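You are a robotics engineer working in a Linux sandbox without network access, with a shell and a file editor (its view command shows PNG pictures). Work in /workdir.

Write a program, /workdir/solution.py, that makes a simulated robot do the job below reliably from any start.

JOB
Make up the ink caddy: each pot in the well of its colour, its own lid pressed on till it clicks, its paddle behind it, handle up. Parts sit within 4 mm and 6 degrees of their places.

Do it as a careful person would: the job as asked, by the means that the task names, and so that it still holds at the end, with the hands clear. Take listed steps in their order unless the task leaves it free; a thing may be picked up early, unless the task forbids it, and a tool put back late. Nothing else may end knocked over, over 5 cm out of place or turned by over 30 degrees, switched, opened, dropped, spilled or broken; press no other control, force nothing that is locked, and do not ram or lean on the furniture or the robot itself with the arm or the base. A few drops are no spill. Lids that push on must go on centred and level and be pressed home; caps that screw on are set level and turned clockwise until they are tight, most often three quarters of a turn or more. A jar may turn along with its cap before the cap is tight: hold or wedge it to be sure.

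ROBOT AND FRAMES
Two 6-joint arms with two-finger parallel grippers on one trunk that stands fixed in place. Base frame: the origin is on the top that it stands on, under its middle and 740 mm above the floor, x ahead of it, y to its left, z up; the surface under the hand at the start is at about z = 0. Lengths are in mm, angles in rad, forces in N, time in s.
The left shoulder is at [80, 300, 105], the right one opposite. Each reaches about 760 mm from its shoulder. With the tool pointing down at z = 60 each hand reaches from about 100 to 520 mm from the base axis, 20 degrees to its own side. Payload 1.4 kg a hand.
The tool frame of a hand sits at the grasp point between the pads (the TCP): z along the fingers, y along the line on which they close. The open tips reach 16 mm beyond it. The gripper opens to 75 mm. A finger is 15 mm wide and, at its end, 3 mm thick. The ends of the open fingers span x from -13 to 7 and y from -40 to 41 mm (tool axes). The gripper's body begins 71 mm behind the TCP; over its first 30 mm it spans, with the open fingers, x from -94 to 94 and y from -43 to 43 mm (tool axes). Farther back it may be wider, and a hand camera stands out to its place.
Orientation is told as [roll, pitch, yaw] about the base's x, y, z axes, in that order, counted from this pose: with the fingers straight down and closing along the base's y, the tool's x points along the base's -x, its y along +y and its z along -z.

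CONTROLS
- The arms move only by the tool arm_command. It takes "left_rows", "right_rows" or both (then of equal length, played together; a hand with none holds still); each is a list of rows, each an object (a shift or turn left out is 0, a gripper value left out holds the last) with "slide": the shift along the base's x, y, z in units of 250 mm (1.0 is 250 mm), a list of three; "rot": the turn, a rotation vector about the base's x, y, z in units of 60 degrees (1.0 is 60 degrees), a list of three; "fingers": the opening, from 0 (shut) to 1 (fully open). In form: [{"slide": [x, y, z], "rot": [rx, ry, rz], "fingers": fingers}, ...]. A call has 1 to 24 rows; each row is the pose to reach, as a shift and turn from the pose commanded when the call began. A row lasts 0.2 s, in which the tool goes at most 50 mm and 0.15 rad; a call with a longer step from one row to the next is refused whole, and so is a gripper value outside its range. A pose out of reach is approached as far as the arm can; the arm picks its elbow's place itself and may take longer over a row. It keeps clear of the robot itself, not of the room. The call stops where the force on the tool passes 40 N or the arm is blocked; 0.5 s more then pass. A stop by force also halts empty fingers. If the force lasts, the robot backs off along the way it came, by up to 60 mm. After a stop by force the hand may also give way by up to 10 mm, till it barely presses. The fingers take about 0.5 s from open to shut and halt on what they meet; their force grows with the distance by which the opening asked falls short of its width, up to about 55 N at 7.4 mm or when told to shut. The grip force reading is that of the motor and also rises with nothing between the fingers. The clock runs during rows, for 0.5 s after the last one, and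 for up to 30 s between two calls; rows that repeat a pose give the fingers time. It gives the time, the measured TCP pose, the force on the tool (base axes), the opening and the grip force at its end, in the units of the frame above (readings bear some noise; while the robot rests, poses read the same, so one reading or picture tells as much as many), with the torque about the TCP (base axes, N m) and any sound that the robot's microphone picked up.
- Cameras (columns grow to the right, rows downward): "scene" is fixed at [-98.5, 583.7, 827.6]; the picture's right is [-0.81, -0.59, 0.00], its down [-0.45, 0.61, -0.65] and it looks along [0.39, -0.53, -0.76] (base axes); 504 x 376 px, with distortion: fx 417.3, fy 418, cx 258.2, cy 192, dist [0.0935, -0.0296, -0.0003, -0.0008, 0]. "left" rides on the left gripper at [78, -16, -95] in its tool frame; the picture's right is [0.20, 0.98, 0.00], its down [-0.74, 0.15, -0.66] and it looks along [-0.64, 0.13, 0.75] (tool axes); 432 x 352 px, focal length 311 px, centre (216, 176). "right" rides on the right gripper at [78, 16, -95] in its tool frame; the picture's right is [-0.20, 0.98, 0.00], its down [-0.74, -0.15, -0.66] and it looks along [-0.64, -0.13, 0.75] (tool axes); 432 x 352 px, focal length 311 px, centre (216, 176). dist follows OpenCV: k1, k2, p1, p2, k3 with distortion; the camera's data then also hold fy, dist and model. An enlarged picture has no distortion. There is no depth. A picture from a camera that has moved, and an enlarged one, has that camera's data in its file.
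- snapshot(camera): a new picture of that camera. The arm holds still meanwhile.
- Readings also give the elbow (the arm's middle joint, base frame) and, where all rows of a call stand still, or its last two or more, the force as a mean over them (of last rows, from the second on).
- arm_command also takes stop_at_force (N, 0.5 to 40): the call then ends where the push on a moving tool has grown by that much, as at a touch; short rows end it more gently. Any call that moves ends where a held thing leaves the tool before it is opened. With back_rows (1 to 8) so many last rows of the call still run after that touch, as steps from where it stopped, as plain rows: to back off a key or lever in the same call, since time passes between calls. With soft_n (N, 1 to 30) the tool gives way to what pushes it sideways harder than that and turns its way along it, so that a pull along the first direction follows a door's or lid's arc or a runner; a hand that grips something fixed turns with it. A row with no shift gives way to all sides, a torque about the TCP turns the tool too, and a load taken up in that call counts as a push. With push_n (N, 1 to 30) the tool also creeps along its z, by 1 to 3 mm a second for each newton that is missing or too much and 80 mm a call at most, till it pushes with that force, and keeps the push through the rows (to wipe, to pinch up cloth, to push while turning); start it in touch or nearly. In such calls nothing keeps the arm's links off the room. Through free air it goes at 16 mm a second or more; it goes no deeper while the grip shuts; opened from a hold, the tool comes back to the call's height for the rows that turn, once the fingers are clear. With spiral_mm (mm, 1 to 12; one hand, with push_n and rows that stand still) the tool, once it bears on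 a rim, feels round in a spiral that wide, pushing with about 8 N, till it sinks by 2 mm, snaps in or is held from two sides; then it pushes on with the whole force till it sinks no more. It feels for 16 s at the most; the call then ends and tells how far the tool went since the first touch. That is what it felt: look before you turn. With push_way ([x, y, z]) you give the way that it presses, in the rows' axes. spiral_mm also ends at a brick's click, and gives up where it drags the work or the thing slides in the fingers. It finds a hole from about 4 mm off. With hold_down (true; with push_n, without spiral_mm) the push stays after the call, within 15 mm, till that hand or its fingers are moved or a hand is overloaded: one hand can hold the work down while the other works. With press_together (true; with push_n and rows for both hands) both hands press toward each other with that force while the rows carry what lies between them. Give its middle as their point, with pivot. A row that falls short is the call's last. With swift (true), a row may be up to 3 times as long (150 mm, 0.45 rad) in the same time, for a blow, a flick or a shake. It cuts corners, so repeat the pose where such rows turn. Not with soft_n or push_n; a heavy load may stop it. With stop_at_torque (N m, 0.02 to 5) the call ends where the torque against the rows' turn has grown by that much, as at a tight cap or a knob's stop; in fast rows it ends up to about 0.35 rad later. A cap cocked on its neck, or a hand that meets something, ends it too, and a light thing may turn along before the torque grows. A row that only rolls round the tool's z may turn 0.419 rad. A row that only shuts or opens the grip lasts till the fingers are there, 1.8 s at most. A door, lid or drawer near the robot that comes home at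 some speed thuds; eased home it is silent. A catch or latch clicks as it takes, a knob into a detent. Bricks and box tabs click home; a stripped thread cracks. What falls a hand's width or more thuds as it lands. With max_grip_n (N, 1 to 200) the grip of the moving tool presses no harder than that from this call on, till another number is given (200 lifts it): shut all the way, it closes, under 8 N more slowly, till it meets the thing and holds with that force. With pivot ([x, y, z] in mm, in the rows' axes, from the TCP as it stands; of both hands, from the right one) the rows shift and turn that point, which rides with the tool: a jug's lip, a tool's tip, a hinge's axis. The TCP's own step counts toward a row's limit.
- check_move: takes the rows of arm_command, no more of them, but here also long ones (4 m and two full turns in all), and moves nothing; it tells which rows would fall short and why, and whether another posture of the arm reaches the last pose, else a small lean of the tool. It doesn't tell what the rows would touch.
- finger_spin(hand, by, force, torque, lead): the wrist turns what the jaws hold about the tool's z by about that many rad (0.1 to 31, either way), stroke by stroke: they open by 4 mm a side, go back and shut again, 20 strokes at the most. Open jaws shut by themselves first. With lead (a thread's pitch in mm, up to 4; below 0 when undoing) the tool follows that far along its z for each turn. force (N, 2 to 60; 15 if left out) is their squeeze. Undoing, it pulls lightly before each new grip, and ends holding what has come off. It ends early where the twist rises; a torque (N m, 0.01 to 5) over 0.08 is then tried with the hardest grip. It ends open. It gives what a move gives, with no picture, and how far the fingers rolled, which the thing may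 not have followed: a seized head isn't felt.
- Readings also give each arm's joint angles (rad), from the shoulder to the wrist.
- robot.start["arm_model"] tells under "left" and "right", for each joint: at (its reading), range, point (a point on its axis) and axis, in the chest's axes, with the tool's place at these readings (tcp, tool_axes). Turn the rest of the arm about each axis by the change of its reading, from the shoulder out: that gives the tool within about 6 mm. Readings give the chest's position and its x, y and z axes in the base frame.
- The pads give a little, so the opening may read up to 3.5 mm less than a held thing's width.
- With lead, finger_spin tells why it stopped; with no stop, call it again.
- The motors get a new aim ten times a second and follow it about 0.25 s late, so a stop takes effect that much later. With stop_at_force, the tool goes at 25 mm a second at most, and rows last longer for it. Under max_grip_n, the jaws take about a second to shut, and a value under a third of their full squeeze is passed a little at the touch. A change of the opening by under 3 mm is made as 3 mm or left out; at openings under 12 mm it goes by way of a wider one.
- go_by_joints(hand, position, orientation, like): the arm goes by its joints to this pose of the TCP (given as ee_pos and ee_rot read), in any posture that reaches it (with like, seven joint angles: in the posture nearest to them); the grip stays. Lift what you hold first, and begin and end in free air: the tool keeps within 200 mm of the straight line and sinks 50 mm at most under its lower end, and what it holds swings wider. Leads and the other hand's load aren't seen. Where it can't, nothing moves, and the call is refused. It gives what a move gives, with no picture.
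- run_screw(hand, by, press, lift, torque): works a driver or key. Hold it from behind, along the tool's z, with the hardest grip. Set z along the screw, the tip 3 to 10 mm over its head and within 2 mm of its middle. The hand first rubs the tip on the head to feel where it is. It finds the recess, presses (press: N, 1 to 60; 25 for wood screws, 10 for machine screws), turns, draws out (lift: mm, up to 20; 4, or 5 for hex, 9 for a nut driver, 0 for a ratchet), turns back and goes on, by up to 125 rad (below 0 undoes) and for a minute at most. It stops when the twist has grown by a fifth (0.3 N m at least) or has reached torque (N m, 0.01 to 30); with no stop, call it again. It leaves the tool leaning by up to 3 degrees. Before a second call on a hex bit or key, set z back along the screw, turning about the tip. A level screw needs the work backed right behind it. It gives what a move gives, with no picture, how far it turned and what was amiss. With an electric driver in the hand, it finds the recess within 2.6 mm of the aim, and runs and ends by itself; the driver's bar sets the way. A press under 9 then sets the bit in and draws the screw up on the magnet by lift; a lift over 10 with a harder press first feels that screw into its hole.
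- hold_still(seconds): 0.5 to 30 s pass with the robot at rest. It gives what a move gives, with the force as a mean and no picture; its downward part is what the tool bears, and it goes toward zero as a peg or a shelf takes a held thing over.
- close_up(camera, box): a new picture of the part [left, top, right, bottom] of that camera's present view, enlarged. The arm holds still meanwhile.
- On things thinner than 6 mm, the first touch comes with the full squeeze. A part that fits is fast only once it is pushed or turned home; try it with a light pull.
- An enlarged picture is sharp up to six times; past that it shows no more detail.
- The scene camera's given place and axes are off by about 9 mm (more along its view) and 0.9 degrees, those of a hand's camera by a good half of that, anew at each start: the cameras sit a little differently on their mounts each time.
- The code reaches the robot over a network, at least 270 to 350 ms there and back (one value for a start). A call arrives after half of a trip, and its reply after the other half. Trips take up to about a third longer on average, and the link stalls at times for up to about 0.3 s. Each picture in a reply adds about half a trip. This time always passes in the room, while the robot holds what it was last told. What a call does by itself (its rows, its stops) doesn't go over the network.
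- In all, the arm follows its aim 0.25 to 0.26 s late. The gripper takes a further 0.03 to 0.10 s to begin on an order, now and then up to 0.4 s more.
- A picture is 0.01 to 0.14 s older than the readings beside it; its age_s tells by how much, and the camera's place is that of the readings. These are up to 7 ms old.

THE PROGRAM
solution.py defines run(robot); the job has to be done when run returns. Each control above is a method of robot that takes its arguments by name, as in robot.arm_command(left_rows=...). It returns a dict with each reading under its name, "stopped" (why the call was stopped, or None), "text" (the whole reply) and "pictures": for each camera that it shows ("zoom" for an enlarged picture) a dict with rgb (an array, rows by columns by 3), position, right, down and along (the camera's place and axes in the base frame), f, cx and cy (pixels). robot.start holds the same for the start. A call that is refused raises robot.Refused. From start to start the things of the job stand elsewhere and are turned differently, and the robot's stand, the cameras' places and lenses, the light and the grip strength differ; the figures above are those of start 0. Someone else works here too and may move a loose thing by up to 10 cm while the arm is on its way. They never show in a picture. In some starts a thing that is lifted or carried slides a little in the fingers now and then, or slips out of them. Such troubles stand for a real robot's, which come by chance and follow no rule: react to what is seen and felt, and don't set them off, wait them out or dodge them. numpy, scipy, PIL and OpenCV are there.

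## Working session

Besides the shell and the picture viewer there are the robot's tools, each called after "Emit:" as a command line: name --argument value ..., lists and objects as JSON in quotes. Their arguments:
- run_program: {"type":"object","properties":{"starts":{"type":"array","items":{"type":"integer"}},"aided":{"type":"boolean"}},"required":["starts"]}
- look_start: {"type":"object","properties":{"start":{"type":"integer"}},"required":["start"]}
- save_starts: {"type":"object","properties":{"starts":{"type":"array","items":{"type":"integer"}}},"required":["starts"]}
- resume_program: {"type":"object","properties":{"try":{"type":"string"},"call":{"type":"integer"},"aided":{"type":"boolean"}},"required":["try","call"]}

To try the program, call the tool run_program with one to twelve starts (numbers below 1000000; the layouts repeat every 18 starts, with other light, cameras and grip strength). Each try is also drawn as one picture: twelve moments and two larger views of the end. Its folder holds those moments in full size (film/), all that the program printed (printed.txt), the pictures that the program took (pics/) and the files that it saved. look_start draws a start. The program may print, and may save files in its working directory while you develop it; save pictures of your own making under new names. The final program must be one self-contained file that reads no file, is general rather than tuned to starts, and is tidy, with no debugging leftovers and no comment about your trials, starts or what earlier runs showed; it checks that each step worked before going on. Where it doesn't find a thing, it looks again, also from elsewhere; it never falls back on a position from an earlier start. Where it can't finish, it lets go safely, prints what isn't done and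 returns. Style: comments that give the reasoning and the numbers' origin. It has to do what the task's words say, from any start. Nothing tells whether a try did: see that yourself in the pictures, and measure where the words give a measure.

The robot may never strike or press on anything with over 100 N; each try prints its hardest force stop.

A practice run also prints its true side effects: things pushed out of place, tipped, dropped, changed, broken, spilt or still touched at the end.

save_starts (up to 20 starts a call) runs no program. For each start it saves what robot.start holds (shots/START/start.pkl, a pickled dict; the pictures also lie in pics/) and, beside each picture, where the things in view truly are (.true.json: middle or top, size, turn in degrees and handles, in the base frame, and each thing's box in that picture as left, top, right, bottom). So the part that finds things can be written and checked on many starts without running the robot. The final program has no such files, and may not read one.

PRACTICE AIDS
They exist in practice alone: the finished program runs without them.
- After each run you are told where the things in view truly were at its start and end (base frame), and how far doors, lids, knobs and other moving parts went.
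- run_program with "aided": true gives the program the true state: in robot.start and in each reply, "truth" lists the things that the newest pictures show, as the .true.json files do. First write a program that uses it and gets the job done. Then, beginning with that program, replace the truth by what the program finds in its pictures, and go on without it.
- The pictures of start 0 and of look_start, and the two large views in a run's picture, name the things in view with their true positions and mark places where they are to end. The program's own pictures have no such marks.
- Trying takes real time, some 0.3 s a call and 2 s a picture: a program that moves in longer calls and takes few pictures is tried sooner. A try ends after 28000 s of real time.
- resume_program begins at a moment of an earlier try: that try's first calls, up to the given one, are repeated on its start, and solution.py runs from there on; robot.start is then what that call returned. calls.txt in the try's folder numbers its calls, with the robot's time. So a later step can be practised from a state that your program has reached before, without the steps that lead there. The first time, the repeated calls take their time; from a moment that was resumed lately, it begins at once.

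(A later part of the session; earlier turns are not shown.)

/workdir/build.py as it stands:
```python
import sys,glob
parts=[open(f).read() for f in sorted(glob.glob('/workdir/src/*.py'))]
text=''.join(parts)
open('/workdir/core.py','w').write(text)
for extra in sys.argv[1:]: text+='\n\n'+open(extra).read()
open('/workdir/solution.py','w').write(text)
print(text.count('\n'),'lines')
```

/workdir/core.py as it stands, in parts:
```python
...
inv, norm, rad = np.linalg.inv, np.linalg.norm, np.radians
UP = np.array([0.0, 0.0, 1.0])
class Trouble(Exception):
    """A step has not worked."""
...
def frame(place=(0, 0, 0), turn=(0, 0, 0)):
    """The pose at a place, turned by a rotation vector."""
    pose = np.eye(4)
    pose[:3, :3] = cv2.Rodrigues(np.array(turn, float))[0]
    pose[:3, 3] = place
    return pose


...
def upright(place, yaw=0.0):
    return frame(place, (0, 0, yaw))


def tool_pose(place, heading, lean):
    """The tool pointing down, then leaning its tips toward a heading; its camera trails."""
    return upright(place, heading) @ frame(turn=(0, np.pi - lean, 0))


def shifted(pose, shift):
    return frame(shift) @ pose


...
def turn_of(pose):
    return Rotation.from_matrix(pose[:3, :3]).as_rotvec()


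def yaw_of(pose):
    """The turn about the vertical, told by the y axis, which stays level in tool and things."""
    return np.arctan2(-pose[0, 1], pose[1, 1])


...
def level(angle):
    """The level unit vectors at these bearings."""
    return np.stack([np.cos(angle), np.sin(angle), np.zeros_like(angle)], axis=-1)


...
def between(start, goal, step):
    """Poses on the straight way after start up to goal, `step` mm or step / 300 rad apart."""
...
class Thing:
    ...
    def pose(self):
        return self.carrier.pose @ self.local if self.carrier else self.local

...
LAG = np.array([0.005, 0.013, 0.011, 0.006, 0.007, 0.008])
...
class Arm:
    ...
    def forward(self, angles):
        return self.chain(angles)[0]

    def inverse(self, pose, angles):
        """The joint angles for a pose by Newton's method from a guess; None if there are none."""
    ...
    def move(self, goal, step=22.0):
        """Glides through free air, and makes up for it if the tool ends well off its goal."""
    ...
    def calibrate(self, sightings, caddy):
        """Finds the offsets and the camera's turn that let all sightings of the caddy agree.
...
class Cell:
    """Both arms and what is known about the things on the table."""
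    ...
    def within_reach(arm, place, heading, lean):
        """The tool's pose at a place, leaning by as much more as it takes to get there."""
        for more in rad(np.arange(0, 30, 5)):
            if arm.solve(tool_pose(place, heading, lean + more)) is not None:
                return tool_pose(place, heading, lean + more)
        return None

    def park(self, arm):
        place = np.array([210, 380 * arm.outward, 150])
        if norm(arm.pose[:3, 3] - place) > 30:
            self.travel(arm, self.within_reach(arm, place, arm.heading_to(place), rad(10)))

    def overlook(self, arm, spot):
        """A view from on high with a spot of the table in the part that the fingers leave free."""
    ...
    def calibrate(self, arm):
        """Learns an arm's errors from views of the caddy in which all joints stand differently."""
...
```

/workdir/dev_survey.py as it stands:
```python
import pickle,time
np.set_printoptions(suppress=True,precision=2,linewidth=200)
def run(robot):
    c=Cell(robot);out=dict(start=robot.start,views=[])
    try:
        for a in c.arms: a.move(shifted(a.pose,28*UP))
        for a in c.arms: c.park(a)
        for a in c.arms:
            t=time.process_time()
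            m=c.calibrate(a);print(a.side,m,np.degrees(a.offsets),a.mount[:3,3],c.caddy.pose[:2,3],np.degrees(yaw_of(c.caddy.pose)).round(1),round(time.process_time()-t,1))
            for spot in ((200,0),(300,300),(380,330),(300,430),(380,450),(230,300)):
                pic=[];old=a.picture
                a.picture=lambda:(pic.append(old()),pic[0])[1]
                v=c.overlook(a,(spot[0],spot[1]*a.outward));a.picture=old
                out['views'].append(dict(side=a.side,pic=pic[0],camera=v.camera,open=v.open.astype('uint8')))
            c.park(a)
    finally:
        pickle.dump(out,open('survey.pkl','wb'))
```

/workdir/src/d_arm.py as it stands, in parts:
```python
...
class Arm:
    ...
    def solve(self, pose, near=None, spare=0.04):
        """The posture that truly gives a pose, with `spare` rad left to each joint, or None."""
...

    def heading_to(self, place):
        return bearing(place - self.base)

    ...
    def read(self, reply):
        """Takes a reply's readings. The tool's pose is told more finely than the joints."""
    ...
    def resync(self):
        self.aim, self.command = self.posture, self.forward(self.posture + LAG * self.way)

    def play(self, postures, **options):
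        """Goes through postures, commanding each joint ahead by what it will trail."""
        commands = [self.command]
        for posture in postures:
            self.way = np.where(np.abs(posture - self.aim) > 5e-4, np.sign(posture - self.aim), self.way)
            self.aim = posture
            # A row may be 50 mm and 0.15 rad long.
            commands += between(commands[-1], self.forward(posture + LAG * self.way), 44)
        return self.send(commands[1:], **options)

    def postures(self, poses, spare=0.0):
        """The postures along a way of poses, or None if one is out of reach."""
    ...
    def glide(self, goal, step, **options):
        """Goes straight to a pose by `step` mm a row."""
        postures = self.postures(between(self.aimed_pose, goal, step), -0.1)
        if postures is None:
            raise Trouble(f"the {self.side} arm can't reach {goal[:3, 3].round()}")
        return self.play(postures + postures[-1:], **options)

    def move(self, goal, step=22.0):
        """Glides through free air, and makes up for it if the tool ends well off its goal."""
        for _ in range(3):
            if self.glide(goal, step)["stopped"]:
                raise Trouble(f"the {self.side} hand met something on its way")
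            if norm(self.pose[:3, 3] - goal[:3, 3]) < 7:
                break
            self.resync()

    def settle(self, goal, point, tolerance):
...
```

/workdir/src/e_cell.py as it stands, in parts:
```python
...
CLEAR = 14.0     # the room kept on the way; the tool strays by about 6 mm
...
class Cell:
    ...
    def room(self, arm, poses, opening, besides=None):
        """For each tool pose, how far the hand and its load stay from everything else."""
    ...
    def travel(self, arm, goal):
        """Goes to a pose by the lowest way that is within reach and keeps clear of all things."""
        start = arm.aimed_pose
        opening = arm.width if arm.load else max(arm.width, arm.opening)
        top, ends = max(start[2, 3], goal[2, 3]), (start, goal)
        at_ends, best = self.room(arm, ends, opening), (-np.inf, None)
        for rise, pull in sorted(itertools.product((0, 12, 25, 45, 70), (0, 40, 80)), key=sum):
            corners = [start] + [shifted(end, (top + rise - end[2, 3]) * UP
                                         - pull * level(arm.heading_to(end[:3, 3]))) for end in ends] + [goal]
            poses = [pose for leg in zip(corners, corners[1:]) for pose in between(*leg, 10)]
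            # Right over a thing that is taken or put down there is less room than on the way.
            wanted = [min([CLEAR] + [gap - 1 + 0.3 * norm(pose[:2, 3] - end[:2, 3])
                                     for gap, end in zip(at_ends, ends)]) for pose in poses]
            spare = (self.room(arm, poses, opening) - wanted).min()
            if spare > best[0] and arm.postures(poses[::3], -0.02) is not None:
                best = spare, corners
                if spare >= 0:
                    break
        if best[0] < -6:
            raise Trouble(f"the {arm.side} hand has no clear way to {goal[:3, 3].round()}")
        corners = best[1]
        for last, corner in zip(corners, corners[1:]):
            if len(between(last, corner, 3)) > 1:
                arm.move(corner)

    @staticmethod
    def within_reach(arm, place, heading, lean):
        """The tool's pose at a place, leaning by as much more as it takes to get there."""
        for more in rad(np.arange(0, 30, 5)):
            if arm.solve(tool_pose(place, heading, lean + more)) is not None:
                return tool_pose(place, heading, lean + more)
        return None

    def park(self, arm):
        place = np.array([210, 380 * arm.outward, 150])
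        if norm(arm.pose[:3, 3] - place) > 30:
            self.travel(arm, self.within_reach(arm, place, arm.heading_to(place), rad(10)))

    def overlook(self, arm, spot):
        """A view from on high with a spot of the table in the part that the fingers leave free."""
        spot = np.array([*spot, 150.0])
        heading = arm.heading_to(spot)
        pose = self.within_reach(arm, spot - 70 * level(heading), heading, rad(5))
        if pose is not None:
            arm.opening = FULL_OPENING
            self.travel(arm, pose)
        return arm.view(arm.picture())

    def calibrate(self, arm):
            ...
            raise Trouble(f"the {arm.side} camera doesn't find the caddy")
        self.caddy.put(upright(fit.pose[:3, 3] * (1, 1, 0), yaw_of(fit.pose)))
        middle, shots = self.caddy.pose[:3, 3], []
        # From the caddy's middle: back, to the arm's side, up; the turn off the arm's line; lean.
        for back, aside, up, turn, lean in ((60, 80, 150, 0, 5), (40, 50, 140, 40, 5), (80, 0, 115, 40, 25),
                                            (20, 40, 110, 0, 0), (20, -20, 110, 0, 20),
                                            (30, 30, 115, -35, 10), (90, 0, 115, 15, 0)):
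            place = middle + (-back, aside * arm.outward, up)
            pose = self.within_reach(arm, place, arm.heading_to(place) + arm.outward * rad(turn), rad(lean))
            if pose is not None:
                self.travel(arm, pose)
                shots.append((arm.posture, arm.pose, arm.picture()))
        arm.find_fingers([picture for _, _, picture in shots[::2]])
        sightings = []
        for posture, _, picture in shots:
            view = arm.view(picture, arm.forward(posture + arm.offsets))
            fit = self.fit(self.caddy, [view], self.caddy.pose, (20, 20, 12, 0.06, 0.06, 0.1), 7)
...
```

```bash
cd /workdir; sed -i 's/a.move(shifted(a.pose,28\*UP))/a.move(c.within_reach(a,a.pose[:3,3]+30*UP,yaw_of(a.pose),rad(10)))/' dev_survey.py; python3 build.py dev_survey.py
cat > mock.py <<'EOF'
from core import *
import pickle,json,glob
np.set_printoptions(suppress=True,precision=2,linewidth=200)
class Mock:
    def __init__(s,n):
        s.start=pickle.load(open(f'/workdir/shots/{n}/start.pkl','rb'));s.r=dict(s.start);s.calls=0;s.rows=0
    def attach(s,c):
        s.arms={a.side:a for a in c.arms};s.cmd={a.side:a.command.copy() for a in c.arms};s.q={a.side:a.posture.copy() for a in c.arms}
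    def arm_command(s,**k):
        side='left' if 'left_rows' in k else 'right';a=s.arms[side];C=s.cmd[side];last=C;s.calls+=1
        for row in k[side+'_rows']:
            P=frame(C[:3,3]+250*np.array(row['slide']),np.array(row['rot'])*np.pi/3)@shifted(C,-C[:3,3]);s.rows+=1
            assert norm(P[:3,3]-last[:3,3])<50 and norm(turn_of(P@inv(last)))<.15
            last=P;q=a.inverse(P,s.q[side]+1e-3)
            if q is None: print('   unreachable row',side,P[:3,3]);continue
            s.q[side]=np.clip(s.q[side],q-LAG,q+LAG)
        s.cmd[side]=last;T=a.forward(s.q[side])
        s.r[side+'_ee_pos']=T[:3,3];s.r[side+'_ee_rot']=Rotation.from_matrix((T@frame(turn=(0,np.pi,0)))[:3,:3]).as_euler('xyz')
        s.r[side+'_joint angles']=np.insert(s.q[side],2,0);s.r[side+'_gripper_width']=75*row['fingers'];s.r['stopped']=None
        return dict(s.r)
    def snapshot(s,camera): return s.start
def truth(n):
    out={}
    for f in glob.glob(f'/workdir/shots/{n}/pics/*.true.json'):
        for t in json.load(open(f))['things']: out[t['name']]=t
    return out
def tname(t): return 'ink caddy' if isinstance(t,Caddy) else t.colour+{Pot:' ink pot',Lid:' pot lid',Paddle:' ink paddle'}[type(t)]
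def tpose(t,T):
    x=T.get(tname(t))
    return x and upright((*x['centre'][:2],x['foot_top_z'][0]),rad(x['yaw'])+(np.pi/2 if isinstance(t,Paddle) else 0))
if __name__=='__main__':
  for n in range(18):
    r=Mock(n);c=Cell(r);r.attach(c);T=truth(n)
    for a in c.arms: a.move(c.within_reach(a,a.pose[:3,3]+30*UP,yaw_of(a.pose),rad(10)))
    for a in c.arms: c.park(a)
    class F: pose=tpose(c.caddy,T);share=.9;doubt=np.eye(6)*1e-6
    c.search=c.fit=lambda *a:F
    for a in c.arms:
        a.find_fingers=lambda p:None;a.calibrate=lambda s,p:(p,len(s))
        print(c.calibrate(a),end=' ')
        for spot in ((200,0),(300,300),(380,330),(300,430),(380,450),(230,300)): c.overlook(a,(spot[0],spot[1]*a.outward))
        c.park(a)
    print(n,r.calls,r.rows,len(T))
EOF
time python3 mock.py
```

```text
905 lines
7 7 0 47 335 16
7 7 1 46 328 16
7    unreachable row left [203.56  -9.41 152.15]
   unreachable row left [203.56  -9.41 152.15]
   unreachable row left [197.96   2.79 163.66]
   unreachable row left [197.96   2.79 163.66]
   unreachable row left [192.35  15.   175.16]
   unreachable row left [192.35  15.   175.16]
   unreachable row left [182.63  29.14 176.04]
7 2 49 345 16
7 7 3 47 336 16
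7 7 4 47 338 16
7 7 5 48 336 16
7 7 6 45 330 16
7 7 7 46 337 16
7    unreachable row left [237.9    1.46 148.18]
   unreachable row left [237.9    1.46 148.18]
   unreachable row left [237.91   1.44 165.65]
   unreachable row left [237.91   1.44 165.65]
   unreachable row left [237.92   1.43 183.11]
   unreachable row left [237.92   1.43 183.11]
   unreachable row left [225.9   14.16 189.24]
   unreachable row left [214.7   24.33 191.96]
   unreachable row left [203.51  34.49 194.69]
   unreachable row left [192.33  44.63 197.41]
   unreachable row left [181.16  54.76 200.14]
   unreachable row left [170.    64.87 202.87]
   unreachable row left [170.    64.87 202.87]
   unreachable row left [158.78  75.06 205.59]
   unreachable row left [147.58  85.23 208.32]
   unreachable row left [136.38  95.39 211.04]
   unreachable row left [125.2  105.53 213.77]
   unreachable row left [114.03 115.66 216.5 ]
   unreachable row left [102.87 125.78 219.23]
   unreachable row left [102.87 125.78 219.23]
   unreachable row left [ 91.65 135.96 221.95]
   unreachable row left [ 80.45 146.13 224.68]
   unreachable row left [ 69.26 156.29 227.4 ]
   unreachable row left [ 58.08 166.43 230.13]
   unreachable row left [ 46.91 176.56 232.86]
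   unreachable row left [ 35.75 186.68 235.59]
   unreachable row left [ 35.75 186.68 235.59]
   unreachable row left [ 37.04 184.63 249.65]
   unreachable row left [ 37.04 184.63 249.65]
   unreachable row left [ 37.05 184.61 267.12]
   unreachable row left [ 37.05 184.61 267.12]
   unreachable row left [ 37.06 184.6  284.59]
   unreachable row left [ 37.06 184.6  284.59]
   unreachable row left [ 37.45 209.21 288.97]
   unreachable row left [ 36.68 230.48 289.97]
   unreachable row left [ 35.91 251.72 290.99]
   unreachable row left [ 35.13 272.95 292.01]
   unreachable row left [ 34.36 294.15 293.04]
   unreachable row left [ 33.88 315.99 294.09]
   unreachable row left [ 33.07 337.18 295.15]
   unreachable row left [ 29.84 359.97 296.59]
   unreachable row left [ 28.89 380.93 297.67]
   unreachable row left [ 26.98 399.71 298.85]
   unreachable row left [ 26.26 420.48 299.95]
   unreachable row left [ 25.57 441.22 301.08]
   unreachable row left [ 24.94 461.93 302.24]
   unreachable row left [ 24.36 482.64 303.44]
   unreachable row left [ 24.36 482.64 303.44]
   unreachable row left [ 26.61 502.27 303.77]
   unreachable row left [ 25.84 523.53 304.78]
   unreachable row left [ 25.07 544.78 305.79]
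   unreachable row left [ 24.29 566.   306.81]
   unreachable row left [ 23.52 587.21 307.84]
   unreachable row left [ 23.04 609.04 308.89]
   unreachable row left [ 22.23 630.23 309.95]
   unreachable row left [ 19.   653.03 311.4 ]
   unreachable row left [ 18.05 673.99 312.47]
   unreachable row left [ 16.14 692.77 313.65]
   unreachable row left [ 15.42 713.54 314.75]
   unreachable row left [ 14.73 734.28 315.89]
   unreachable row left [ 14.1  754.99 317.05]
   unreachable row left [ 13.52 775.7  318.24]
   unreachable row left [ 13.52 775.7  318.24]
   unreachable row left [ 15.77 795.33 318.58]
   unreachable row left [ 15.   816.59 319.58]
   unreachable row left [ 14.23 837.84 320.59]
   unreachable row left [ 13.45 859.06 321.61]
   unreachable row left [ 12.68 880.27 322.64]
   unreachable row left [ 12.2 902.1 323.7]
   unreachable row left [ 11.39 923.29 324.75]
   unreachable row left [  8.16 946.09 326.2 ]
   unreachable row left [  7.21 967.04 327.28]
   unreachable row left [  5.3  985.83 328.45]
   unreachable row left [   4.58 1006.6   329.56]
   unreachable row left [   3.89 1027.34  330.69]
   unreachable row left [   3.26 1048.05  331.85]
   unreachable row left [   2.68 1068.76  333.04]
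   unreachable row left [   2.68 1068.76  333.04]
   unreachable row left [   5.56 1064.29  346.6 ]
   unreachable row left [   5.56 1064.29  346.6 ]
   unreachable row left [   5.57 1064.28  364.06]
   unreachable row left [   5.57 1064.28  364.06]
   unreachable row left [   5.58 1064.27  381.53]
   unreachable row left [   5.58 1064.27  381.53]
   unreachable row left [  10.34 1088.51  385.74]
   unreachable row left [  14.94 1109.95  386.7 ]
   unreachable row left [  19.53 1131.36  387.68]
   unreachable row left [  24.49 1153.37  388.68]
   unreachable row left [  29.05 1174.76  389.7 ]
   unreachable row left [  33.6  1196.14  390.73]
   unreachable row left [  38.15 1217.5   391.78]
   unreachable row left [  42.7  1238.85  392.85]
   unreachable row left [  47.25 1260.17  393.94]
   unreachable row left [  51.04 1279.28  395.1 ]
   unreachable row left [  55.79 1300.51  396.23]
   unreachable row left [  65.33 1320.99  402.42]
   unreachable row left [  71.3  1342.57  397.78]
   unreachable row left [  76.11 1364.34  398.91]
   unreachable row left [  80.88 1386.1   400.02]
   unreachable row left [  80.88 1386.1   400.02]
   unreachable row left [  84.07 1412.77  404.74]
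   unreachable row left [  88.67 1434.2   405.71]
   unreachable row left [  93.27 1455.62  406.69]
   unreachable row left [  98.22 1477.62  407.69]
   unreachable row left [ 102.78 1499.02  408.7 ]
   unreachable row left [ 107.33 1520.4   409.73]
   unreachable row left [ 111.88 1541.76  410.78]
   unreachable row left [ 116.44 1563.1   411.85]
   unreachable row left [ 120.99 1584.43  412.95]
   unreachable row left [ 124.77 1603.53  414.11]
   unreachable row left [ 129.53 1624.77  415.24]
   unreachable row left [ 139.06 1645.24  421.43]
   unreachable row left [ 145.03 1666.83  416.78]
   unreachable row left [ 149.84 1688.59  417.91]
   unreachable row left [ 154.61 1710.36  419.02]
   unreachable row left [ 154.61 1710.36  419.02]
   unreachable row left [ 157.8  1737.02  423.75]
   unreachable row left [ 162.4  1758.46  424.72]
   unreachable row left [ 167.   1779.87  425.7 ]
   unreachable row left [ 171.95 1801.87  426.7 ]
   unreachable row left [ 176.51 1823.27  427.71]
   unreachable row left [ 181.07 1844.65  428.74]
   unreachable row left [ 185.62 1866.01  429.79]
   unreachable row left [ 190.17 1887.36  430.86]
   unreachable row left [ 194.72 1908.68  431.96]
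   unreachable row left [ 198.5  1927.79  433.12]
   unreachable row left [ 203.26 1949.02  434.25]
   unreachable row left [ 212.79 1969.5   440.43]
   unreachable row left [ 218.76 1991.08  435.79]
   unreachable row left [ 223.57 2012.85  436.92]
   unreachable row left [ 228.34 2034.61  438.03]
   unreachable row left [ 228.34 2034.61  438.03]
   unreachable row left [ 226.79 2037.02  456.02]
   unreachable row left [ 226.79 2037.02  456.02]
   unreachable row left [ 226.79 2037.01  473.48]
   unreachable row left [ 226.79 2037.01  473.48]
   unreachable row left [ 226.8  2036.99  490.95]
   unreachable row left [ 226.8  2036.99  490.95]
   unreachable row left [ 226.77 2061.73  494.91]
   unreachable row left [ 226.59 2083.65  495.63]
   unreachable row left [ 226.4  2105.55  496.36]
   unreachable row left [ 226.22 2127.43  497.11]
   unreachable row left [ 226.03 2149.29  497.86]
   unreachable row left [ 225.85 2171.13  498.63]
   unreachable row left [ 225.84 2193.64  499.43]
   unreachable row left [ 223.12 2216.97  500.63]
   unreachable row left [ 222.75 2238.55  501.44]
   unreachable row left [ 222.39 2260.08  502.28]
   unreachable row left [ 221.43 2279.31  503.25]
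   unreachable row left [ 221.36 2300.68  504.12]
   unreachable row left [ 221.35 2322.04  505.03]
   unreachable row left [ 228.94 2343.97  510.65]
   unreachable row left [ 230.03 2366.42  507.39]
   unreachable row left [ 229.94 2388.79  508.3 ]
   unreachable row left [ 229.81 2411.13  509.2 ]
   unreachable row left [ 229.63 2433.43  510.06]
   unreachable row left [ 229.63 2433.43  510.06]
   unreachable row left [ 228.04 2460.58  514.55]
   unreachable row left [ 227.85 2482.5   515.27]
   unreachable row left [ 227.67 2504.4   516.  ]
   unreachable row left [ 227.49 2526.28  516.74]
   unreachable row left [ 227.3  2548.15  517.49]
   unreachable row left [ 227.11 2569.99  518.26]
   unreachable row left [ 227.11 2592.5   519.06]
   unreachable row left [ 224.39 2615.83  520.26]
   unreachable row left [ 224.02 2637.41  521.08]
   unreachable row left [ 223.66 2658.94  521.92]
   unreachable row left [ 222.7  2678.16  522.88]
   unreachable row left [ 222.63 2699.54  523.76]
   unreachable row left [ 222.61 2720.9   524.66]
   unreachable row left [ 230.21 2742.83  530.29]
   unreachable row left [ 231.3  2765.28  527.02]
   unreachable row left [ 231.21 2787.65  527.94]
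   unreachable row left [ 231.08 2809.99  528.83]
   unreachable row left [ 230.9  2832.29  529.69]
   unreachable row left [ 230.9  2832.29  529.69]
   unreachable row left [ 229.3  2859.44  534.18]
   unreachable row left [ 229.12 2881.36  534.9 ]
   unreachable row left [ 228.94 2903.26  535.63]
   unreachable row left [ 228.75 2925.14  536.37]
   unreachable row left [ 228.57 2947.    537.13]
   unreachable row left [ 228.38 2968.85  537.9 ]
   unreachable row left [ 228.38 2991.35  538.69]
   unreachable row left [ 225.66 3014.69  539.9 ]
   unreachable row left [ 225.29 3036.27  540.71]
   unreachable row left [ 224.92 3057.8   541.55]
   unreachable row left [ 223.97 3077.02  542.51]
   unreachable row left [ 223.9  3098.4   543.39]
   unreachable row left [ 223.88 3119.76  544.3 ]
   unreachable row left [ 231.47 3141.68  549.92]
   unreachable row left [ 232.56 3164.14  546.65]
   unreachable row left [ 232.48 3186.51  547.57]
   unreachable row left [ 232.34 3208.84  548.46]
   unreachable row left [ 232.17 3231.15  549.33]
   unreachable row left [ 232.17 3231.15  549.33]
   unreachable row left [ 230.61 3233.55  567.31]
   unreachable row left [ 230.61 3233.55  567.31]
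   unreachable row left [ 230.62 3233.54  584.78]
   unreachable row left [ 230.62 3233.54  584.78]
   unreachable row left [ 230.63 3233.53  602.24]
   unreachable row left [ 230.63 3233.53  602.24]
   unreachable row left [ 234.5  3257.27  606.16]
   unreachable row left [ 238.22 3278.2   606.83]
   unreachable row left [ 241.94 3299.11  607.51]
   unreachable row left [ 245.65 3320.    608.21]
   unreachable row left [ 249.68 3341.51  608.93]
   unreachable row left [ 253.35 3362.39  609.66]
   unreachable row left [ 257.02 3383.25  610.41]
   unreachable row left [ 260.69 3404.09  611.18]
   unreachable row left [ 264.35 3424.92  611.97]
   unreachable row left [ 268.02 3445.72  612.78]
   unreachable row left [ 271.69 3466.52  613.61]
   unreachable row left [ 274.93 3485.01  614.51]
   unreachable row left [ 283.69 3505.26  620.35]
   unreachable row left [ 288.68 3526.42  615.63]
   unreachable row left [ 292.58 3547.68  616.46]
   unreachable row left [ 296.44 3568.94  617.27]
   unreachable row left [ 300.27 3590.18  618.06]
   unreachable row left [ 301.29 3610.5   619.13]
   unreachable row left [ 305.13 3631.5   619.87]
   unreachable row left [ 308.95 3652.49  620.59]
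   unreachable row left [ 308.95 3652.49  620.59]
   unreachable row left [ 312.83 3676.23  624.51]
   unreachable row left [ 316.55 3697.16  625.18]
   unreachable row left [ 320.26 3718.07  625.86]
   unreachable row left [ 323.98 3738.96  626.56]
   unreachable row left [ 328.01 3760.47  627.28]
   unreachable row left [ 331.68 3781.35  628.01]
   unreachable row left [ 335.35 3802.21  628.76]
   unreachable row left [ 339.01 3823.05  629.53]
   unreachable row left [ 342.68 3843.88  630.32]
   unreachable row left [ 346.35 3864.69  631.13]
   unreachable row left [ 350.02 3885.48  631.96]
   unreachable row left [ 353.26 3903.97  632.86]
   unreachable row left [ 362.01 3924.23  638.7 ]
   unreachable row left [ 367.01 3945.38  633.98]
   unreachable row left [ 370.9  3966.65  634.81]
   unreachable row left [ 374.77 3987.9   635.62]
   unreachable row left [ 378.59 4009.14  636.41]
   unreachable row left [ 379.62 4029.47  637.48]
   unreachable row left [ 383.46 4050.47  638.22]
   unreachable row left [ 387.28 4071.46  638.94]
   unreachable row left [ 387.28 4071.46  638.94]
   unreachable row left [ 391.15 4095.2   642.86]
   unreachable row left [ 394.87 4116.13  643.53]
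   unreachable row left [ 398.59 4137.04  644.21]
   unreachable row left [ 402.31 4157.93  644.91]
   unreachable row left [ 406.33 4179.44  645.63]
   unreachable row left [ 410.   4200.32  646.36]
   unreachable row left [ 413.67 4221.18  647.11]
   unreachable row left [ 417.34 4242.02  647.88]
   unreachable row left [ 421.01 4262.84  648.67]
   unreachable row left [ 424.67 4283.65  649.48]
   unreachable row left [ 428.34 4304.45  650.31]
   unreachable row left [ 431.58 4322.93  651.21]
   unreachable row left [ 440.34 4343.19  657.05]
   unreachable row left [ 445.33 4364.35  652.33]
   unreachable row left [ 449.23 4385.61  653.16]
   unreachable row left [ 453.09 4406.87  653.97]
   unreachable row left [ 456.92 4428.11  654.75]
   unreachable row left [ 457.94 4448.43  655.83]
   unreachable row left [ 461.78 4469.43  656.57]
   unreachable row left [ 465.6  4490.42  657.29]
   unreachable row left [ 465.6  4490.42  657.29]
   unreachable row left [ 465.61 4490.41  674.76]
   unreachable row left [ 465.61 4490.41  674.76]
   unreachable row left [ 465.62 4490.4   692.22]
   unreachable row left [ 465.62 4490.4   692.22]
   unreachable row left [ 465.63 4490.38  709.69]
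   unreachable row left [ 465.63 4490.38  709.69]
   unreachable row left [ 460.02 4514.45  713.89]
   unreachable row left [ 454.27 4535.69  714.85]
   unreachable row left [ 448.53 4556.92  715.81]
   unreachable row left [ 442.79 4578.12  716.78]
   unreachable row left [ 437.06 4599.3   717.76]
   unreachable row left [ 431.33 4620.46  718.74]
   unreachable row left [ 423.51 4643.64  720.  ]
   unreachable row left [ 417.9  4665.32  720.98]
   unreachable row left [ 412.01 4686.29  721.96]
   unreachable row left [ 406.09 4707.21  722.96]
   unreachable row left [ 399.12 4725.96  724.03]
   unreachable row left [ 393.44 4746.57  725.07]
   unreachable row left [ 387.85 4767.1   726.13]
   unreachable row left [ 382.37 4787.54  727.25]
   unreachable row left [ 382.37 4787.54  727.25]
   unreachable row left [ 379.63 4807.16  727.54]
   unreachable row left [ 373.88 4828.4   728.5 ]
   unreachable row left [ 368.14 4849.62  729.46]
   unreachable row left [ 362.4  4870.82  730.43]
   unreachable row left [ 356.67 4892.01  731.4 ]
   unreachable row left [ 350.94 4913.17  732.39]
   unreachable row left [ 343.12 4936.35  733.64]
   unreachable row left [ 337.51 4958.03  734.63]
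   unreachable row left [ 331.62 4979.    735.61]
   unreachable row left [ 325.71 4999.92  736.6 ]
< truncated lines 312-525 >
...ight [ -261.14 -1808.93   416.78]
   unreachable row right [ -260.41 -1832.4    421.97]
   unreachable row right [ -259.8  -1853.37   422.85]
   unreachable row right [ -259.18 -1874.32   423.74]
   unreachable row right [ -258.56 -1895.25   424.65]
   unreachable row right [ -257.66 -1916.8    425.57]
   unreachable row right [ -258.44 -1935.83   426.6 ]
   unreachable row right [ -257.74 -1956.65   427.54]
   unreachable row right [ -257.03 -1977.45   428.5 ]
   unreachable row right [ -256.31 -1998.24   429.47]
   unreachable row right [ -258.29 -2020.08   430.72]
   unreachable row right [ -257.61 -2040.65   431.72]
   unreachable row right [ -256.9  -2061.21   432.75]
   unreachable row right [ -256.17 -2081.76   433.8 ]
   unreachable row right [ -255.4  -2102.31   434.87]
   unreachable row right [ -248.62 -2122.97   435.02]
   unreachable row right [ -247.82 -2144.     436.08]
   unreachable row right [ -247.82 -2144.     436.08]
   unreachable row right [ -247.83 -2144.01   453.52]
   unreachable row right [ -247.83 -2144.01   453.52]
   unreachable row right [ -247.84 -2144.02   470.97]
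   unreachable row right [ -247.84 -2144.02   470.97]
   unreachable row right [ -247.84 -2144.02   488.41]
   unreachable row right [ -247.84 -2144.02   488.41]
   unreachable row right [ -251.02 -2168.04   493.38]
   unreachable row right [ -254.32 -2189.55   494.04]
   unreachable row right [ -257.61 -2211.04   494.72]
   unreachable row right [ -260.9 -2232.5   495.4]
   unreachable row right [ -264.18 -2253.95   496.09]
   unreachable row right [ -267.47 -2275.38   496.8 ]
   unreachable row right [ -270.75 -2296.79   497.51]
   unreachable row right [ -276.43 -2320.37   498.5 ]
   unreachable row right [ -280.92 -2339.5    499.38]
   unreachable row right [ -284.18 -2360.59   500.14]
   unreachable row right [ -287.41 -2381.65   500.92]
   unreachable row right [ -290.61 -2402.68   501.71]
   unreachable row right [ -293.76 -2423.67   502.54]
   unreachable row right [ -296.87 -2444.65   503.39]
   unreachable row right [ -299.94 -2465.63   504.26]
   unreachable row right [ -298.37 -2487.53   510.21]
   unreachable row right [ -300.35 -2509.36   506.65]
   unreachable row right [ -303.49 -2530.98   507.51]
   unreachable row right [ -304.08 -2554.     508.05]
   unreachable row right [ -304.08 -2554.     508.05]
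   unreachable row right [ -309.08 -2580.29   513.3 ]
   unreachable row right [ -312.38 -2601.81   513.96]
   unreachable row right [ -315.67 -2623.29   514.64]
   unreachable row right [ -318.96 -2644.76   515.32]
   unreachable row right [ -322.25 -2666.2    516.01]
   unreachable row right [ -325.53 -2687.63   516.72]
   unreachable row right [ -328.82 -2709.05   517.43]
   unreachable row right [ -334.5  -2732.63   518.42]
   unreachable row right [ -338.98 -2751.76   519.3 ]
   unreachable row right [ -342.24 -2772.85   520.06]
   unreachable row right [ -345.47 -2793.91   520.84]
   unreachable row right [ -348.67 -2814.93   521.63]
   unreachable row right [ -351.82 -2835.93   522.46]
   unreachable row right [ -354.93 -2856.91   523.31]
   unreachable row right [ -358.   -2877.89   524.18]
   unreachable row right [ -356.44 -2899.78   530.13]
   unreachable row right [ -358.41 -2921.62   526.57]
   unreachable row right [ -361.55 -2943.24   527.43]
   unreachable row right [ -362.14 -2966.26   527.97]
   unreachable row right [ -362.14 -2966.26   527.97]
   unreachable row right [ -367.15 -2992.55   533.22]
   unreachable row right [ -370.45 -3014.06   533.88]
   unreachable row right [ -373.74 -3035.55   534.56]
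   unreachable row right [ -377.02 -3057.01   535.24]
   unreachable row right [ -380.31 -3078.46   535.93]
   unreachable row right [ -383.59 -3099.89   536.64]
   unreachable row right [ -386.88 -3121.3    537.35]
   unreachable row right [ -392.56 -3144.88   538.34]
   unreachable row right [ -397.04 -3164.01   539.22]
   unreachable row right [ -400.3  -3185.11   539.98]
   unreachable row right [ -403.53 -3206.16   540.76]
   unreachable row right [ -406.73 -3227.19   541.55]
   unreachable row right [ -409.89 -3248.19   542.38]
   unreachable row right [ -413.   -3269.17   543.22]
   unreachable row right [ -416.06 -3290.15   544.1 ]
   unreachable row right [ -414.5  -3312.04   550.05]
   unreachable row right [ -416.47 -3333.88   546.49]
   unreachable row right [ -419.61 -3355.49   547.35]
   unreachable row right [ -420.21 -3378.51   547.89]
   unreachable row right [ -420.21 -3378.51   547.89]
   unreachable row right [ -422.04 -3380.8    565.61]
   unreachable row right [ -422.04 -3380.8    565.61]
   unreachable row right [ -422.04 -3380.81   583.05]
   unreachable row right [ -422.04 -3380.81   583.05]
   unreachable row right [ -422.05 -3380.81   600.5 ]
   unreachable row right [ -422.05 -3380.81   600.5 ]
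   unreachable row right [ -421.17 -3404.95   605.46]
   unreachable row right [ -420.41 -3426.58   606.12]
   unreachable row right [ -419.65 -3448.19   606.78]
   unreachable row right [ -418.89 -3469.78   607.47]
   unreachable row right [ -418.13 -3491.35   608.16]
   unreachable row right [ -417.14 -3513.57   608.87]
   unreachable row right [ -417.64 -3533.14   609.71]
   unreachable row right [ -416.78 -3554.6    610.45]
   unreachable row right [ -415.91 -3576.04   611.2 ]
   unreachable row right [ -417.77 -3598.45   612.24]
   unreachable row right [ -416.94 -3619.66   613.03]
   unreachable row right [ -416.07 -3640.86   613.85]
   unreachable row right [ -415.18 -3662.06   614.69]
   unreachable row right [ -409.38 -3683.18   620.61]
   unreachable row right [ -407.33 -3704.85   615.44]
   unreachable row right [ -406.4  -3726.55   616.27]
   unreachable row right [ -405.47 -3748.25   617.08]
   unreachable row right [ -404.56 -3769.94   617.86]
   unreachable row right [ -403.67 -3791.64   618.63]
   unreachable row right [ -402.79 -3813.32   619.38]
   unreachable row right [ -402.79 -3813.32   619.38]
   unreachable row right [ -401.92 -3837.46   624.34]
   unreachable row right [ -401.16 -3859.09   625.  ]
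   unreachable row right [ -400.4  -3880.69   625.67]
   unreachable row right [ -399.64 -3902.28   626.35]
   unreachable row right [ -398.88 -3923.85   627.05]
   unreachable row right [ -397.89 -3946.08   627.76]
   unreachable row right [ -398.39 -3965.64   628.59]
   unreachable row right [ -397.53 -3987.1    629.33]
   unreachable row right [ -396.66 -4008.55   630.08]
   unreachable row right [ -398.52 -4030.95   631.12]
   unreachable row right [ -397.69 -4052.17   631.91]
   unreachable row right [ -396.82 -4073.37   632.73]
   unreachable row right [ -395.92 -4094.56   633.57]
   unreachable row right [ -390.13 -4115.68   639.5 ]
   unreachable row right [ -388.08 -4137.36   634.32]
   unreachable row right [ -387.14 -4159.05   635.15]
   unreachable row right [ -386.22 -4180.75   635.96]
   unreachable row right [ -385.31 -4202.45   636.75]
   unreachable row right [ -384.42 -4224.14   637.51]
   unreachable row right [ -383.54 -4245.82   638.26]
   unreachable row right [ -383.54 -4245.82   638.26]
   unreachable row right [ -382.67 -4269.96   643.22]
   unreachable row right [ -381.91 -4291.59   643.88]
   unreachable row right [ -381.15 -4313.2    644.55]
   unreachable row right [ -380.39 -4334.79   645.23]
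   unreachable row right [ -379.63 -4356.36   645.93]
   unreachable row right [ -378.64 -4378.58   646.64]
   unreachable row right [ -379.14 -4398.15   647.48]
   unreachable row right [ -378.28 -4419.6    648.21]
   unreachable row right [ -377.4  -4441.05   648.97]
   unreachable row right [ -379.27 -4463.45   650.  ]
   unreachable row right [ -378.43 -4484.67   650.8 ]
   unreachable row right [ -377.57 -4505.87   651.61]
   unreachable row right [ -376.67 -4527.07   652.45]
   unreachable row right [ -370.88 -4548.18   658.38]
   unreachable row right [ -368.83 -4569.86   653.21]
   unreachable row right [ -367.89 -4591.56   654.04]
   unreachable row right [ -366.97 -4613.26   654.84]
   unreachable row right [ -366.06 -4634.95   655.63]
   unreachable row right [ -365.17 -4656.64   656.4 ]
   unreachable row right [ -364.29 -4678.32   657.15]
   unreachable row right [ -364.29 -4678.32   657.15]
   unreachable row right [ -364.3  -4678.33   674.59]
   unreachable row right [ -364.3  -4678.33   674.59]
   unreachable row right [ -364.3  -4678.34   692.03]
   unreachable row right [ -364.3  -4678.34   692.03]
   unreachable row right [ -364.31 -4678.35   709.47]
   unreachable row right [ -364.31 -4678.35   709.47]
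   unreachable row right [ -372.95 -4700.33   714.59]
   unreachable row right [ -381.7  -4719.81   715.39]
   unreachable row right [ -390.44 -4739.26   716.21]
   unreachable row right [ -399.16 -4758.68   717.03]
   unreachable row right [ -407.88 -4778.09   717.85]
   unreachable row right [ -416.59 -4797.49   718.68]
   unreachable row right [ -425.29 -4816.87   719.51]
   unreachable row right [ -436.21 -4838.14   720.48]
   unreachable row right [ -444.79 -4858.07   721.32]
   unreachable row right [ -453.6  -4877.3    722.16]
   unreachable row right [ -463.67 -4894.51   723.08]
   unreachable row right [ -472.35 -4913.56   723.93]
   unreachable row right [ -481.01 -4932.55   724.8 ]
   unreachable row right [ -489.63 -4951.46   725.69]
   unreachable row right [ -498.19 -4970.27   726.61]
   unreachable row right [ -506.65 -4989.01   727.56]
   unreachable row right [ -506.65 -4989.01   727.56]
   unreachable row right [ -512.2  -5007.13   728.  ]
   unreachable row right [ -520.95 -5026.61   728.8 ]
   unreachable row right [ -529.69 -5046.05   729.61]
   unreachable row right [ -538.41 -5065.48   730.43]
   unreachable row right [ -547.13 -5084.89   731.25]
   unreachable row right [ -555.84 -5104.28   732.08]
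   unreachable row right [ -564.54 -5123.66   732.91]
   unreachable row right [ -575.46 -5144.93   733.89]
   unreachable row right [ -584.04 -5164.87   734.72]
   unreachable row right [ -592.85 -5184.09   735.56]
   unreachable row right [ -602.92 -5201.31   736.48]
   unreachable row right [ -611.6  -5220.36   737.34]
   unreachable row right [ -620.26 -5239.34   738.21]
   unreachable row right [ -628.88 -5258.25   739.1 ]
   unreachable row right [ -637.44 -5277.07   740.01]
   unreachable row right [ -645.9  -5295.81   740.97]
   unreachable row right [ -645.9  -5295.81   740.97]
   unreachable row right [ -651.45 -5313.92   741.4 ]
   unreachable row right [ -660.2 -5333.4   742.2]
   unreachable row right [ -668.94 -5352.85   743.01]
   unreachable row right [ -677.66 -5372.28   743.83]
   unreachable row right [ -686.38 -5391.69   744.66]
   unreachable row right [ -695.09 -5411.08   745.48]
   unreachable row right [ -703.79 -5430.46   746.31]
   unreachable row right [ -714.71 -5451.73   747.29]
   unreachable row right [ -723.29 -5471.66   748.13]
   unreachable row right [ -732.1  -5490.89   748.96]
   unreachable row right [ -742.17 -5508.1    749.89]
   unreachable row right [ -750.85 -5527.15   750.74]
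   unreachable row right [ -759.51 -5546.14   751.61]
   unreachable row right [ -768.13 -5565.05   752.5 ]
   unreachable row right [ -776.69 -5583.86   753.42]
   unreachable row right [ -785.15 -5602.6    754.37]
   unreachable row right [ -785.15 -5602.6    754.37]
   unreachable row right [ -782.06 -5598.74   767.12]
   unreachable row right [ -782.06 -5598.74   767.12]
   unreachable row right [ -782.07 -5598.75   784.57]
   unreachable row right [ -782.07 -5598.75   784.57]
   unreachable row right [ -782.07 -5598.76   802.01]
   unreachable row right [ -782.07 -5598.76   802.01]
   unreachable row right [ -786.74 -5621.89   806.98]
   unreachable row right [ -791.53 -5642.53   807.63]
   unreachable row right [ -796.3  -5663.13   808.3 ]
   unreachable row right [ -801.06 -5683.72   808.97]
   unreachable row right [ -805.83 -5704.28   809.65]
   unreachable row right [ -810.59 -5724.84   810.34]
   unreachable row right [ -815.35 -5745.37   811.04]
   unreachable row right [ -822.53 -5767.54   811.91]
   unreachable row right [ -827.38 -5787.9    812.61]
   unreachable row right [ -832.2  -5808.92   813.35]
   unreachable row right [ -837.1  -5829.2    814.09]
   unreachable row right [ -842.7  -5847.2    814.92]
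   unreachable row right [ -847.37 -5867.32   815.68]
   unreachable row right [ -851.99 -5887.4    816.48]
   unreachable row right [ -856.56 -5907.46   817.3 ]
   unreachable row right [ -861.07 -5927.52   818.15]
   unreachable row right [ -865.52 -5947.58   819.03]
   unreachable row right [ -862.04 -5970.78   821.54]
   unreachable row right [ -866.81 -5991.85   822.42]
   unreachable row right [ -866.81 -5991.85   822.42]
   unreachable row right [ -873.3  -6017.27   827.66]
   unreachable row right [ -878.09 -6037.9    828.32]
   unreachable row right [ -882.86 -6058.51   828.98]
   unreachable row right [ -887.63 -6079.09   829.66]
   unreachable row right [ -892.39 -6099.66   830.34]
   unreachable row right [ -897.15 -6120.21   831.03]
   unreachable row right [ -901.91 -6140.75   831.72]
   unreachable row right [ -909.09 -6162.91   832.59]
   unreachable row right [ -913.94 -6183.27   833.3 ]
   unreachable row right [ -918.76 -6204.3    834.04]
   unreachable row right [ -923.66 -6224.57   834.77]
   unreachable row right [ -929.27 -6242.57   835.6 ]
   unreachable row right [ -933.93 -6262.69   836.37]
   unreachable row right [ -938.55 -6282.78   837.16]
   unreachable row right [ -943.12 -6302.84   837.98]
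   unreachable row right [ -947.63 -6322.89   838.83]
   unreachable row right [ -952.08 -6342.96   839.72]
   unreachable row right [ -948.6  -6366.16   842.23]
   unreachable row right [ -953.37 -6387.23   843.11]
   unreachable row right [ -953.37 -6387.23   843.11]
   unreachable row right [ -959.86 -6412.65   848.35]
   unreachable row right [ -964.65 -6433.28   849.  ]
   unreachable row right [ -969.42 -6453.88   849.67]
   unreachable row right [ -974.19 -6474.47   850.34]
   unreachable row right [ -978.95 -6495.04   851.02]
   unreachable row right [ -983.71 -6515.59   851.71]
   unreachable row right [ -988.47 -6536.13   852.41]
   unreachable row right [ -995.65 -6558.29   853.28]
   unreachable row right [-1000.5  -6578.65   853.99]
   unreachable row right [-1005.33 -6599.67   854.72]
   unreachable row right [-1010.22 -6619.95   855.46]
   unreachable row right [-1015.83 -6637.95   856.29]
   unreachable row right [-1020.49 -6658.07   857.05]
   unreachable row right [-1025.11 -6678.15   857.85]
   unreachable row right [-1029.68 -6698.22   858.67]
   unreachable row right [-1034.19 -6718.27   859.52]
   unreachable row right [-1038.65 -6738.33   860.4 ]
   unreachable row right [-1035.16 -6761.53   862.91]
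   unreachable row right [-1039.94 -6782.61   863.79]
   unreachable row right [-1039.94 -6782.61   863.79]
13 79 668 16
7 7 14 46 339 16
7 7 15 47 335 16
7 7 16 47 336 16
7 7 17 47 334 16
real	0m17.898s
user	0m17.544s
sys	0m0.356s
```

```bash
cd /workdir; python3 - <<'EOF'
s=open('src/d_arm.py').read()
s=s.replace('''            # A row may be 50 mm and 0.15 rad long.
            commands += between(commands[-1], self.forward(posture + LAG * self.way), 44)''','''            ahead = np.clip(posture + LAG * self.way, *(self.limits + (0.005, -0.005)).T)
            # A row may be 50 mm and 0.15 rad long.
            commands += between(commands[-1], self.forward(ahead), 44)''')
s=s.replace('''        for _ in range(3):
            if self.glide(goal, step)["stopped"]:
                raise Trouble(f"the {self.side} hand met something on its way")
            if norm(self.pose[:3, 3] - goal[:3, 3]) < 7:
                break
            self.resync()
''','''        for allowed in (7, 20):
            if self.glide(goal, step)["stopped"]:
                break
            if norm(self.pose[:3, 3] - goal[:3, 3]) < allowed:
                return
            self.resync()
        raise Trouble(f"the {self.side} hand was held up on its way to {goal[:3, 3].round()}")
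''')
s=s.replace('''    def heading_to(self, place):''','''    def leaning(self, pose):
        """The pose with the tool leaning by as much more as it takes to reach it, or None."""
        for more in rad(np.arange(0, 1 if self.load else 31, 5)):
            if self.solve(pose @ frame(turn=(0, -more, 0))) is not None:
                return pose @ frame(turn=(0, -more, 0))
        return None

    def heading_to(self, place):''')
open('src/d_arm.py','w').write(s)
s=open('src/e_cell.py').read()
a=s.index('    @staticmethod\n    def within_reach');b=s.index('    def park(')
s=s[:a]+s[b:]
s=s.replace("self.within_reach(arm, place, arm.heading_to(place), rad(10))","tool_pose(place, arm.heading_to(place), rad(10))")
s=s.replace("self.within_reach(arm, spot - 70 * level(heading), heading, rad(5))","arm.leaning(tool_pose(spot - 70 * level(heading), heading, rad(5)))")
s=s.replace("self.within_reach(arm, place, arm.heading_to(place) + arm.outward * rad(turn), rad(lean))","arm.leaning(tool_pose(place, arm.heading_to(place) + arm.outward * rad(turn), rad(lean)))")
a=s.index("        for rise, pull in sorted");b=s.index("        if best[0] < -6")
s=s[:a]+'''        routes = [[]] + [[shifted(end, (top + rise - end[2, 3]) * UP - pull * level(arm.heading_to(end[:3, 3])))
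                          for end in ends]
                         for rise, pull in sorted(itertools.product((0, 12, 25, 45, 70), (0, 40, 80)), key=sum)]
        for route in routes[0 if abs(start[2, 3] - goal[2, 3]) < 45 else 1:]:
            corners = [start] + [arm.leaning(corner) for corner in route] + [goal]
            if any(corner is None for corner in corners):
                continue
            poses = [pose for leg in zip(corners, corners[1:]) for pose in between(*leg, 10)]
            # Right over a thing that is taken or put down there is less room than on the way.
            wanted = [min([CLEAR] + [gap - 1 + 0.3 * norm(pose[:2, 3] - end[:2, 3])
                                     for gap, end in zip(at_ends, ends)]) for pose in poses]
            spare = (self.room(arm, poses, opening) - wanted).min()
            if spare > best[0] and arm.postures(poses[::2]) is not None:
                best = spare, corners
                if spare >= 0:
                    break
'''+s[b:]
open('src/e_cell.py','w').write(s)
for f in ('dev_survey.py','mock.py'):
    s=open(f).read()
    s=s.replace("c.within_reach(a,a.pose[:3,3]+30*UP,yaw_of(a.pose),rad(10))","a.leaning(shifted(a.pose,30*UP))")
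    s=s.replace("if q is None: print('   unreachable row',side,P[:3,3]);continue","assert q is not None,('unreachable row',side,P[:3,3])")
    open(f,'w').write(s)
EOF
python3 build.py dev_survey.py; python3 mock.py 2>&1 | tail -20 | tr '\n' ';'
```

```text
910 lines
7 7 0 34 299 16;7 7 1 34 296 16;7 7 2 34 304 16;7 7 3 34 300 16;7 7 4 34 302 16;7 7 5 34 298 16;7 7 6 34 302 16;7 7 7 34 303 16;7 7 8 34 296 16;7 7 9 34 301 16;7 7 10 34 301 16;7 7 11 34 309 16;7 7 12 34 295 16;7 7 13 34 301 16;7 7 14 34 307 16;7 7 15 34 301 16;7 7 16 34 300 16;7 7 17 34 300 16;
```

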